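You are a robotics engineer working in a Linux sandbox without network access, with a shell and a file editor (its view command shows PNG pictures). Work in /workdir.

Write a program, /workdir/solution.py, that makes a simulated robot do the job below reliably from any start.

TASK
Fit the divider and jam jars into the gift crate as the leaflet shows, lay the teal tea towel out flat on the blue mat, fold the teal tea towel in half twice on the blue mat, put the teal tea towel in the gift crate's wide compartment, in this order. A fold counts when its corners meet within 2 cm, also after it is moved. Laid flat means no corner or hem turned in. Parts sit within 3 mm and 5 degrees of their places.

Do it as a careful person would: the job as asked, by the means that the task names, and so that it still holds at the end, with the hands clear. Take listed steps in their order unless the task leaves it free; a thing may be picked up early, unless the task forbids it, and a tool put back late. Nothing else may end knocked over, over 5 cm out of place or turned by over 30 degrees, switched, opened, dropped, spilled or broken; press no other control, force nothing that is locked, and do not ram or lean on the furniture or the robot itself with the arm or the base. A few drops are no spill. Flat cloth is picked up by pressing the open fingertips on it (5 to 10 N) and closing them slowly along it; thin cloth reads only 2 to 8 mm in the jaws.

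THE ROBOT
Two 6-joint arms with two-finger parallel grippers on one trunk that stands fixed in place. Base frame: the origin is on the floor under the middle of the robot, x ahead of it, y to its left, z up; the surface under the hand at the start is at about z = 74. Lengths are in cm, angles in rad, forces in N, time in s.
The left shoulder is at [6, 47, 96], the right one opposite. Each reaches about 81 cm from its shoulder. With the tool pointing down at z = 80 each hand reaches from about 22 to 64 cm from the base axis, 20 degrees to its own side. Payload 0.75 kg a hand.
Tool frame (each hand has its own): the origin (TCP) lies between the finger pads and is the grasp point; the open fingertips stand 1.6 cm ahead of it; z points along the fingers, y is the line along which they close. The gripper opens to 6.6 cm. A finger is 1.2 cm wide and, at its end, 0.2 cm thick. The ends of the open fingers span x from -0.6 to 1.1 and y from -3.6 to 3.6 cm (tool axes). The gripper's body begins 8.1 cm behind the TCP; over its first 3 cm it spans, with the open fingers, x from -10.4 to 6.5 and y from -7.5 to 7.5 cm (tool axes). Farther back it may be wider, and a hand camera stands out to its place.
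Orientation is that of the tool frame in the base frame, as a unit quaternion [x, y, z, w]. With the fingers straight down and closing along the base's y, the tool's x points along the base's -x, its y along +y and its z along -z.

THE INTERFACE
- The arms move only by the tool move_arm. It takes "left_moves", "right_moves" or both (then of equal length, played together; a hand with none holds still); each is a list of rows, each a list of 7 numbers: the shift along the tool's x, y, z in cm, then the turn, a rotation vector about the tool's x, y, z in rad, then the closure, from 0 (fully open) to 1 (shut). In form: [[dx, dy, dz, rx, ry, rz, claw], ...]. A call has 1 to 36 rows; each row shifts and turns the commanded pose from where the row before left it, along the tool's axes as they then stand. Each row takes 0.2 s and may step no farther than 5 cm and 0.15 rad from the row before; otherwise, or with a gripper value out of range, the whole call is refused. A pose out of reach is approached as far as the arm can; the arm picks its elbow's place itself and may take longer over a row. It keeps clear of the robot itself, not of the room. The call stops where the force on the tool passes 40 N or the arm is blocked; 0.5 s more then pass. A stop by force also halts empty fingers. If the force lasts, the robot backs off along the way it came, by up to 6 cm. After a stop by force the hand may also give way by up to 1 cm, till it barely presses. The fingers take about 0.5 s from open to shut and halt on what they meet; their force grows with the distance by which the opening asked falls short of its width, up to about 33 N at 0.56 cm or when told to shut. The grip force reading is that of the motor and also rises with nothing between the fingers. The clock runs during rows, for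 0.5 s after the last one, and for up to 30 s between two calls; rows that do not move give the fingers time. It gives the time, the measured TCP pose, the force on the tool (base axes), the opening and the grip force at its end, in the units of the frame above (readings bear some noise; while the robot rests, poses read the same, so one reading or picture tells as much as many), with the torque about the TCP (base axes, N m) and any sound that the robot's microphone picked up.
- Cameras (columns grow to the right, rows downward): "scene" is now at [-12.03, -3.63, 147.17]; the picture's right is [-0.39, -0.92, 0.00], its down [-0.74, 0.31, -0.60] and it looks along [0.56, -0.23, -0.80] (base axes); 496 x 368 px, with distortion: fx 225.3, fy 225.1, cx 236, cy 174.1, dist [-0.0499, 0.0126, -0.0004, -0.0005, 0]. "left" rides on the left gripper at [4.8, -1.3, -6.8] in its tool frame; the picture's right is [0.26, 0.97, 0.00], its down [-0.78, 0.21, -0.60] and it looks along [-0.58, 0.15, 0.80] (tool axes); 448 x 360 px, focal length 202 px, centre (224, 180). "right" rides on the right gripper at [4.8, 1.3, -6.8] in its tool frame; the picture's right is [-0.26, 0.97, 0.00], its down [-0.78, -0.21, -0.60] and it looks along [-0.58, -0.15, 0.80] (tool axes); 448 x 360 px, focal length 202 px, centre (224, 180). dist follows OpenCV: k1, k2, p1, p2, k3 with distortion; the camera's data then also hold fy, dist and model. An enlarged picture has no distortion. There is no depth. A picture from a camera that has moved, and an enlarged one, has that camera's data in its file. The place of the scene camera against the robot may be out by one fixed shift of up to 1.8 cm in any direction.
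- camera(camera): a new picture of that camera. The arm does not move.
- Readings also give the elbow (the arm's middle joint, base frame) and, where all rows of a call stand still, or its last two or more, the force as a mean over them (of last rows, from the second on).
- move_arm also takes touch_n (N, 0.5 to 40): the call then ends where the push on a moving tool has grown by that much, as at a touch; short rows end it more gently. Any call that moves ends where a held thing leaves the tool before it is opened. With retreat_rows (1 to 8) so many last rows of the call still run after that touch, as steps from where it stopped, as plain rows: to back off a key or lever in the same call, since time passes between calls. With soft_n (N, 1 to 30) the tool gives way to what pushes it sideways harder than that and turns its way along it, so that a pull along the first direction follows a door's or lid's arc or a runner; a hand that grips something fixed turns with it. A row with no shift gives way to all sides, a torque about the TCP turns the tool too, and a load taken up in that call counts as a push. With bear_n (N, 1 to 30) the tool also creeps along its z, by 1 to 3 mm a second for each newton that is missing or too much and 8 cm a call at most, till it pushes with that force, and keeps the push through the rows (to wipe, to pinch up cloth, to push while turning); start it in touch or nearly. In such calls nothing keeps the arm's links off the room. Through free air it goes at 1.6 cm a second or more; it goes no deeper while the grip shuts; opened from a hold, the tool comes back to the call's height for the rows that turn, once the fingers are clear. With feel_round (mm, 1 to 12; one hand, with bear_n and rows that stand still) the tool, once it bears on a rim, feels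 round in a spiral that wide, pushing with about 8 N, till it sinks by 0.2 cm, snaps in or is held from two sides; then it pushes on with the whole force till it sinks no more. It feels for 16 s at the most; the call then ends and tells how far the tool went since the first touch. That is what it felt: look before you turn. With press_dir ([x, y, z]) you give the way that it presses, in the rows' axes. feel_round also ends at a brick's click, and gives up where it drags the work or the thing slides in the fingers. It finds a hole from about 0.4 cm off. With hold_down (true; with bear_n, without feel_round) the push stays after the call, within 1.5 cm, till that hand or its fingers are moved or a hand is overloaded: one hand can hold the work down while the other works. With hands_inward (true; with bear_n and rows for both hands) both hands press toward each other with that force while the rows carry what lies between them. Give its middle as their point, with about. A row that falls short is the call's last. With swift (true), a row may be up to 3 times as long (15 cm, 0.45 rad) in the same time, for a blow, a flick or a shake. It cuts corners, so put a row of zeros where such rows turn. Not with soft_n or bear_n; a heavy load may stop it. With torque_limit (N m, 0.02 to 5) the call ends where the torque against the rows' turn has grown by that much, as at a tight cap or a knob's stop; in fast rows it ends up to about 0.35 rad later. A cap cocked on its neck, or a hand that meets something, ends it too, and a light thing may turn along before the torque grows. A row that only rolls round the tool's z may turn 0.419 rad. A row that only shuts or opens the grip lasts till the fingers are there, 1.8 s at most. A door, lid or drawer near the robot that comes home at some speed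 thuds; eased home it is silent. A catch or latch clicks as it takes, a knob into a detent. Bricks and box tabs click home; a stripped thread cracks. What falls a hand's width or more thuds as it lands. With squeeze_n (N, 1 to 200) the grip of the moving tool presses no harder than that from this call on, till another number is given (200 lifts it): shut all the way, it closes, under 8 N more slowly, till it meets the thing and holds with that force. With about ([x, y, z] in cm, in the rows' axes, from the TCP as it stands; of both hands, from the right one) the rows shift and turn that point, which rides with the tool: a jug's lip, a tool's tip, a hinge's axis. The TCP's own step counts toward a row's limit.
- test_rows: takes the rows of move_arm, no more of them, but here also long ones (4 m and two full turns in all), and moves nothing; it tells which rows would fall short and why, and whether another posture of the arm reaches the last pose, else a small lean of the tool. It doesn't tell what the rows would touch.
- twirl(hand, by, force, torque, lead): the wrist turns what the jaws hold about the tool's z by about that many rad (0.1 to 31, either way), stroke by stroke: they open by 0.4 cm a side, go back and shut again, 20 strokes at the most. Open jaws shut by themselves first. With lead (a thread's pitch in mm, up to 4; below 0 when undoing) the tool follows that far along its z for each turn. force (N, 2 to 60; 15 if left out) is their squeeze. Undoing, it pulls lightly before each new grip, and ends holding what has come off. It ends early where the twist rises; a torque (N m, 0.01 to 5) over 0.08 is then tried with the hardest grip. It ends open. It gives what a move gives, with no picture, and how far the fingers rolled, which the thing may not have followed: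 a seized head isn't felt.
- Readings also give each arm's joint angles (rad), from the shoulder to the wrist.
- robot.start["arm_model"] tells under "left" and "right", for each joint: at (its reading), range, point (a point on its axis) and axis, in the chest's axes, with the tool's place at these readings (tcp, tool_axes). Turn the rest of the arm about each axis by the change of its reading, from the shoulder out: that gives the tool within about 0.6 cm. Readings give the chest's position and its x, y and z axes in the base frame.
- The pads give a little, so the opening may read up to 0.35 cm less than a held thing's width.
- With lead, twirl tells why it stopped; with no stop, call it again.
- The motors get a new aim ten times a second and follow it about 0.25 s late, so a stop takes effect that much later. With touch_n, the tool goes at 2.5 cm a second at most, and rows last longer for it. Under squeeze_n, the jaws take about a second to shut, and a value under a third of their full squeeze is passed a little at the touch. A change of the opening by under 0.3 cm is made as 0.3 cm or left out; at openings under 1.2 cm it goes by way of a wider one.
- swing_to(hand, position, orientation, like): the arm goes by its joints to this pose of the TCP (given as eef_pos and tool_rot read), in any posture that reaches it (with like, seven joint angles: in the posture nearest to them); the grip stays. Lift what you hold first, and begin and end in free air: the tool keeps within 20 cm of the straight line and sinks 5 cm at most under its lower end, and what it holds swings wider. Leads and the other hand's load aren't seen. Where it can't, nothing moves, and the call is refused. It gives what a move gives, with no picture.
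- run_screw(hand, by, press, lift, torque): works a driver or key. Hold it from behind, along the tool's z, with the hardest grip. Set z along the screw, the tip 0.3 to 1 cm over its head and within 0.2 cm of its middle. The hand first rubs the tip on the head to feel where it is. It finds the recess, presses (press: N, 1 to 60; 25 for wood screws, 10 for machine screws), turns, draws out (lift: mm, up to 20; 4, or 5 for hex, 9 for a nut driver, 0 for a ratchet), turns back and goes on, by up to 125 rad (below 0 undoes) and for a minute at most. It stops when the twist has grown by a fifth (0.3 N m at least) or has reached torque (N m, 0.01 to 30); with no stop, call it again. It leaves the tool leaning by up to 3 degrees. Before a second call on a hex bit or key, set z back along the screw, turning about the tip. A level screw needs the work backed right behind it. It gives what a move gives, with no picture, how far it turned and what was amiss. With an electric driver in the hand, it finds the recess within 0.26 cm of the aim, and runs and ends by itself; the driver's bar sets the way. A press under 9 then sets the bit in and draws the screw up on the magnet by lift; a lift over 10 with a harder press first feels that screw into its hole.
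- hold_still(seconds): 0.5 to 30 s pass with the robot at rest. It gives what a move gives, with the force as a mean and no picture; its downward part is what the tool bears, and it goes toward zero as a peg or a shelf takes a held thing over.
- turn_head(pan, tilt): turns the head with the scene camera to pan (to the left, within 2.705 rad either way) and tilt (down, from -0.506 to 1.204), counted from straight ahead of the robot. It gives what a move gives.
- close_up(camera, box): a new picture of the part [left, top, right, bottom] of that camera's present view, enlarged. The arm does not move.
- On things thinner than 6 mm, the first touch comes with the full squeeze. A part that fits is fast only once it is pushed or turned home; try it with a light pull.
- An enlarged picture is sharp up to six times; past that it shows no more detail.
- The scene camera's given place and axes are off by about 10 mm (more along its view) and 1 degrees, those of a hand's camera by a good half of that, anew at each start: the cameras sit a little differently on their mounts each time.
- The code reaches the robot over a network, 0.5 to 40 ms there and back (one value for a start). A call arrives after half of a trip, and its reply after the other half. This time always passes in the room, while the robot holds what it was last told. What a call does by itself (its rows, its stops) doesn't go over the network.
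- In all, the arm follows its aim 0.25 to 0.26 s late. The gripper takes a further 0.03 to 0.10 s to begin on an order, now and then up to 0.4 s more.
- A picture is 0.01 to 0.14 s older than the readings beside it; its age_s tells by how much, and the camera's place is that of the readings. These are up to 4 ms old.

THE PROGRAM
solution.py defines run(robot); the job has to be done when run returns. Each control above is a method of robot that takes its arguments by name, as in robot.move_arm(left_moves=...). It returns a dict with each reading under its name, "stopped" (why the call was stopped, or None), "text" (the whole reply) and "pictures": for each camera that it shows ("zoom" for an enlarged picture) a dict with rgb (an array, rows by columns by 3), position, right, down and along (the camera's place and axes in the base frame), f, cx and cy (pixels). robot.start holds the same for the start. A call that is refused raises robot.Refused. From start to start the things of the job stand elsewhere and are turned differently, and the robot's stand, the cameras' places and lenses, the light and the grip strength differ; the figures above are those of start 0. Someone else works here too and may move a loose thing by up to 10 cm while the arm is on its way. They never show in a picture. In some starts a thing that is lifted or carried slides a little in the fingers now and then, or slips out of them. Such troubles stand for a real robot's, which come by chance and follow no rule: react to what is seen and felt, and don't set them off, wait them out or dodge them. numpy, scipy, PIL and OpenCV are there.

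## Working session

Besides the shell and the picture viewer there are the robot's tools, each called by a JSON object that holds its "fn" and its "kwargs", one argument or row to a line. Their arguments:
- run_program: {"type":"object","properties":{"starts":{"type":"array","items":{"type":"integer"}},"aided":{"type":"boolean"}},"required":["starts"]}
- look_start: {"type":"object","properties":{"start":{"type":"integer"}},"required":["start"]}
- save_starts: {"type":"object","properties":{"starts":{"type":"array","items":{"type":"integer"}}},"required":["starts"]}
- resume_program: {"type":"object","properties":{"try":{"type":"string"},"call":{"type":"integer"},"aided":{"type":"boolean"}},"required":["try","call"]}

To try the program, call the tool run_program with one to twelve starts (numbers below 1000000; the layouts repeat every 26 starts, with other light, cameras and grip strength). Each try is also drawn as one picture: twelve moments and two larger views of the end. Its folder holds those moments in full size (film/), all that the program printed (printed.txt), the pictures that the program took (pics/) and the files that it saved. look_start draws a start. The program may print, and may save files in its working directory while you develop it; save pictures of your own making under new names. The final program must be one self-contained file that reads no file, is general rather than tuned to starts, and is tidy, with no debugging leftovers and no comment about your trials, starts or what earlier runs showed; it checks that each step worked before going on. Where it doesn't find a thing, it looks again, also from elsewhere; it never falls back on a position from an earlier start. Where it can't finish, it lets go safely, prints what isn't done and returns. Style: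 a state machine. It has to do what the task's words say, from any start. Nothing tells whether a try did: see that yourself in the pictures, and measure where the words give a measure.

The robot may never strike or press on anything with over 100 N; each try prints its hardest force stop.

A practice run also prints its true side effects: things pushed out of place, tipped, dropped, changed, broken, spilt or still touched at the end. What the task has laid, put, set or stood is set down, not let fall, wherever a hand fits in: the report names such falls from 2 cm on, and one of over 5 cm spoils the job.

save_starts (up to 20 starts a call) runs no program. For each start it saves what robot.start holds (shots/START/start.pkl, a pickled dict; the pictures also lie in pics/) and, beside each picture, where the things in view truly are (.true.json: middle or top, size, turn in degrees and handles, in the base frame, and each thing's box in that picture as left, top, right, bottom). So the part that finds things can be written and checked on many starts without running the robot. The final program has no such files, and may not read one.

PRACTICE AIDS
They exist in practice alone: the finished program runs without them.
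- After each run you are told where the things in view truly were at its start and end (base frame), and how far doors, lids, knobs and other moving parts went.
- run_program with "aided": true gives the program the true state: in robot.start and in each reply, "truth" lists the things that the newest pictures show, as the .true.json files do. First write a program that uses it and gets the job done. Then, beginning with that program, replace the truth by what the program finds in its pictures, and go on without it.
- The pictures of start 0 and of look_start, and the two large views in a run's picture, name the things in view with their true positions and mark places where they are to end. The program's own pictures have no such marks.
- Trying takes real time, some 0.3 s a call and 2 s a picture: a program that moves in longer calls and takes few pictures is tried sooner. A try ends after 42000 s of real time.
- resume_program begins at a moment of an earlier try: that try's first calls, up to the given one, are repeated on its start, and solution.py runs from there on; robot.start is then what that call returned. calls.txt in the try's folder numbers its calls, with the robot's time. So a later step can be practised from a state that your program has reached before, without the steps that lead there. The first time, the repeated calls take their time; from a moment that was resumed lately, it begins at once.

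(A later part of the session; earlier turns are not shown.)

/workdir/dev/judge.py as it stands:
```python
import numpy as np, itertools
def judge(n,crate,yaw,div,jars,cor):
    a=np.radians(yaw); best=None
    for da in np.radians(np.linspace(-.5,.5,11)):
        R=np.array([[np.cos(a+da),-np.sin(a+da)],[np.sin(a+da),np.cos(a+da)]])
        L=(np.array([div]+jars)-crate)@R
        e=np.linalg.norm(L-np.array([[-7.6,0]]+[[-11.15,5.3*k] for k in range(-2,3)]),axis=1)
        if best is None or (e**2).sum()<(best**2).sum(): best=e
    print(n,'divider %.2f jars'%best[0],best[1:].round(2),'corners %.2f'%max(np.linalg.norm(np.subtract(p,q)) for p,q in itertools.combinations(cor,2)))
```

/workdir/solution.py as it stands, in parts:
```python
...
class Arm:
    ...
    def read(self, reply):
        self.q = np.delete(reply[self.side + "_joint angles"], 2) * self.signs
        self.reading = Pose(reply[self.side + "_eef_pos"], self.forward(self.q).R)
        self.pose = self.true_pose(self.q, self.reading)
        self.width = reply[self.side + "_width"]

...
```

View /workdir/tmp/m2.png

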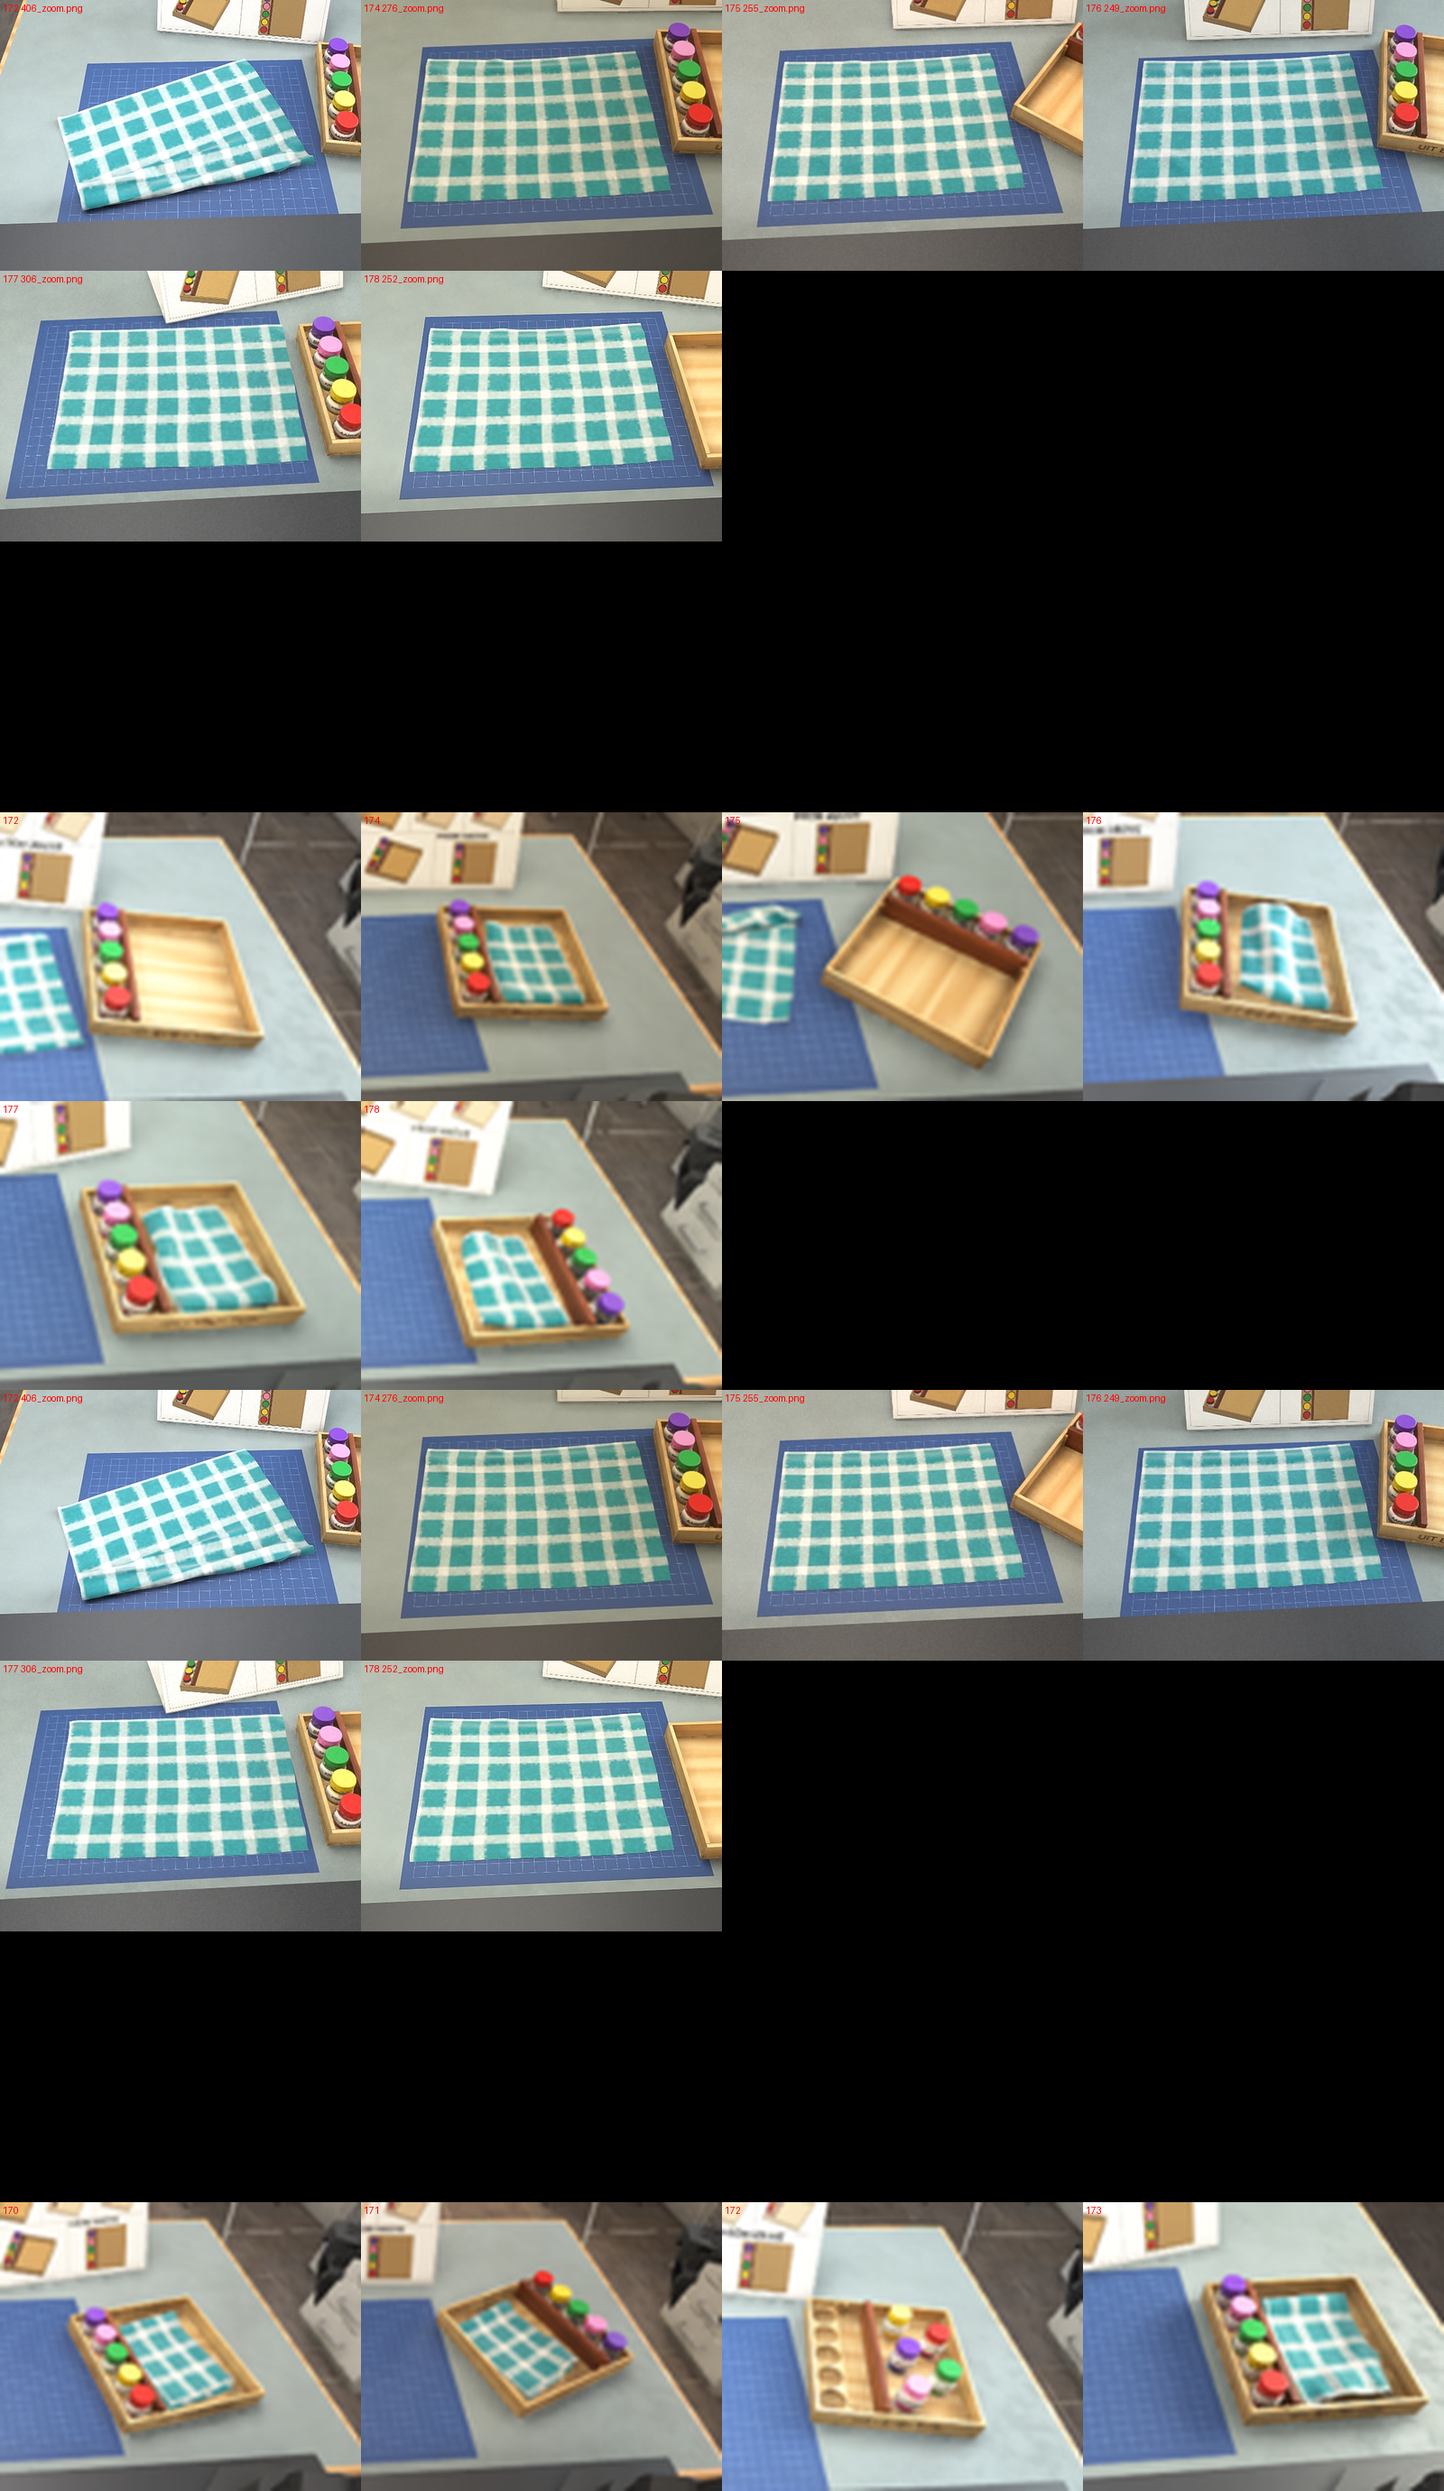

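```bash
cd /workdir && timeout 40 python3 - <<'E'
exec(open('dev/judge.py').read())
judge(170,[44.8,-45.8],-80,[43.5,-38.4],[[32.6,-36.7],[37.6,-35.9],[43,-34.8],[48.1,-33.9],[53.3,-33.1]],[[33.5,-44.9,75.2],[33.4,-44.6,75],[32.7,-44.4,74.9],[32.7,-44,74.7]])
judge(171,[50.4,-51.5],112,[53.4,-58.6],[[64.5,-57.8],[59.5,-60],[54.6,-62],[49.7,-63.8],[44.9,-65.8]],[[36.3,-46.1,75.2],[35.8,-46.5,75.1],[35.7,-46.7,74.9],[35.4,-46.3,74.7]])
judge(173,[43.1,-50.3],-90,[43,-42.7],[[32.5,-39.2],[37.9,-39.1],[43,-39.2],[48.4,-39.2],[53.7,-39.1]],[[31.5,-46.6,75.2],[31.5,-46.5,75],[32.3,-46.7,74.8],[32.5,-47.3,74.7]])
judge(174,[49.1,-45],-95,[49.7,-37.5],[[39.6,-33.1],[44.9,-33.3],[50.2,-33.9],[55.5,-34.3],[60.8,-34.7]],[[58.8,-57.7,75.2],[59.6,-57.5,75],[59.4,-57.3,74.8],[59.7,-57.2,74.7]])
judge(176,[45.6,-45.8],-104,[47.4,-38.5],[[38.1,-32.4],[43.2,-33.7],[48.4,-35.1],[53.6,-36.4],[58.7,-37.7]],[[54.7,-59.8,75.1],[55.4,-59.7,75],[55.1,-60,74.8],[55.1,-59.8,74.7]])
judge(177,[43.1,-40.2],-90,[43,-32.7],[[32.5,-29.1],[37.9,-28.9],[43.2,-29],[48.4,-29.1],[53.8,-29.2]],[[54.1,-51,75.1],[54.4,-51.1,74.9],[54.7,-50.3,74.9],[54.7,-50.6,74.7]])
judge(178,[41.5,-46.1],91,[41.5,-53.6],[[52.3,-57.1],[47,-57.1],[41.6,-57.1],[36.3,-57.3],[31.1,-57.5]],[[52.3,-49.9,75.1],[52.8,-49.6,75],[52.8,-49.5,74.8],[52.6,-49.6,74.7]])
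import glob
from PIL import Image,ImageDraw
def pick(r,lo,k):
    z=sorted(glob.glob(f'runs/{r}/pics/*_zoom.png')); n=[int(f[-12:-9]) for f in z]
    return [f for i,f in enumerate(z) if n[i]>=lo and n[i-1]==n[i]-1][:k]
fs=pick('295_start175',200,20)+pick('295_start172',215,22)
W,H=250,190
S=Image.new('RGB',(7*W,((len(fs)+6)//7)*H))
for i,f in enumerate(fs):
    im=Image.open(f).convert('RGB').resize((W,H)); ImageDraw.Draw(im).text((3,3),f[14:17]+' '+f[-12:-9],fill=(255,0,0)); S.paste(im,(i%7*W,i//7*H))
S.save('tmp/m.png')
E
cmp solution.py runs/295_start178/solution.py && echo same
```

```text
170 divider 0.09 jars [0.17 0.18 0.12 0.01 0.11] corners 1.30
171 divider 0.14 jars [0.08 0.18 0.18 0.03 0.11] corners 1.05
173 divider 0.09 jars [0.04 0.13 0.09 0.06 0.04] corners 1.32
174 divider 0.12 jars [0.18 0.12 0.07 0.13 0.21] corners 1.14
176 divider 0.12 jars [0.06 0.06 0.1  0.1  0.06] corners 0.71
177 divider 0.17 jars [0.12 0.13 0.07 0.06 0.1 ] corners 0.94
178 divider 0.16 jars [0.03 0.07 0.17 0.08 0.09] corners 0.71
same
```

View /workdir/tmp/m.png

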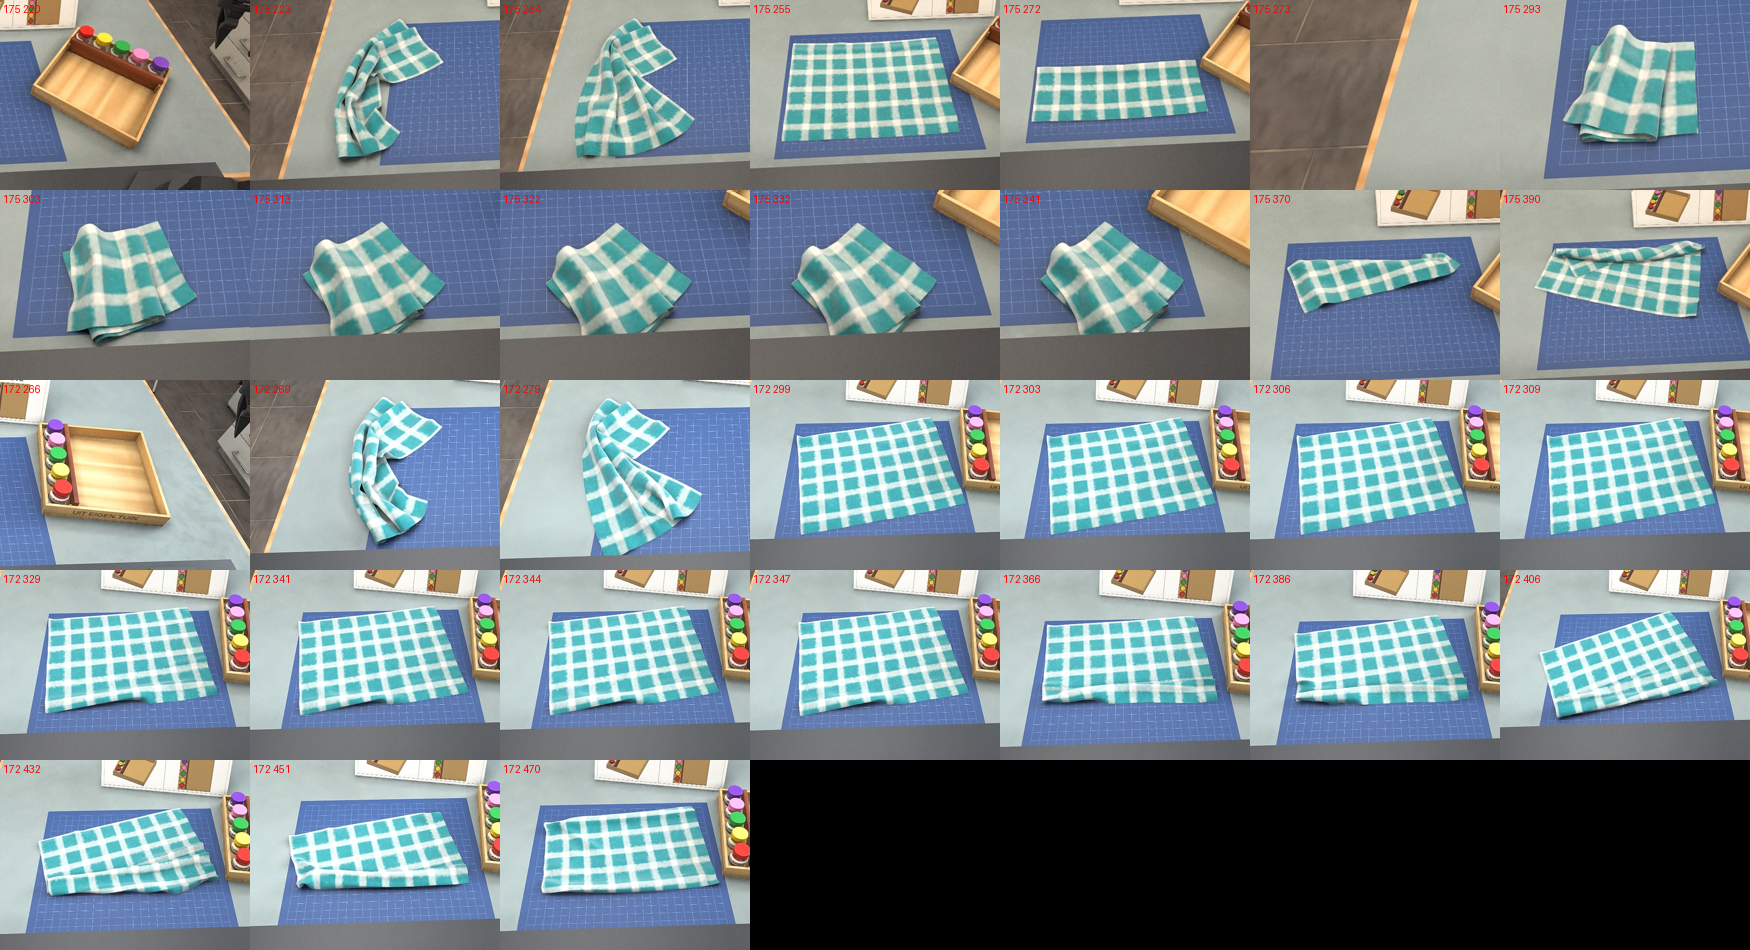

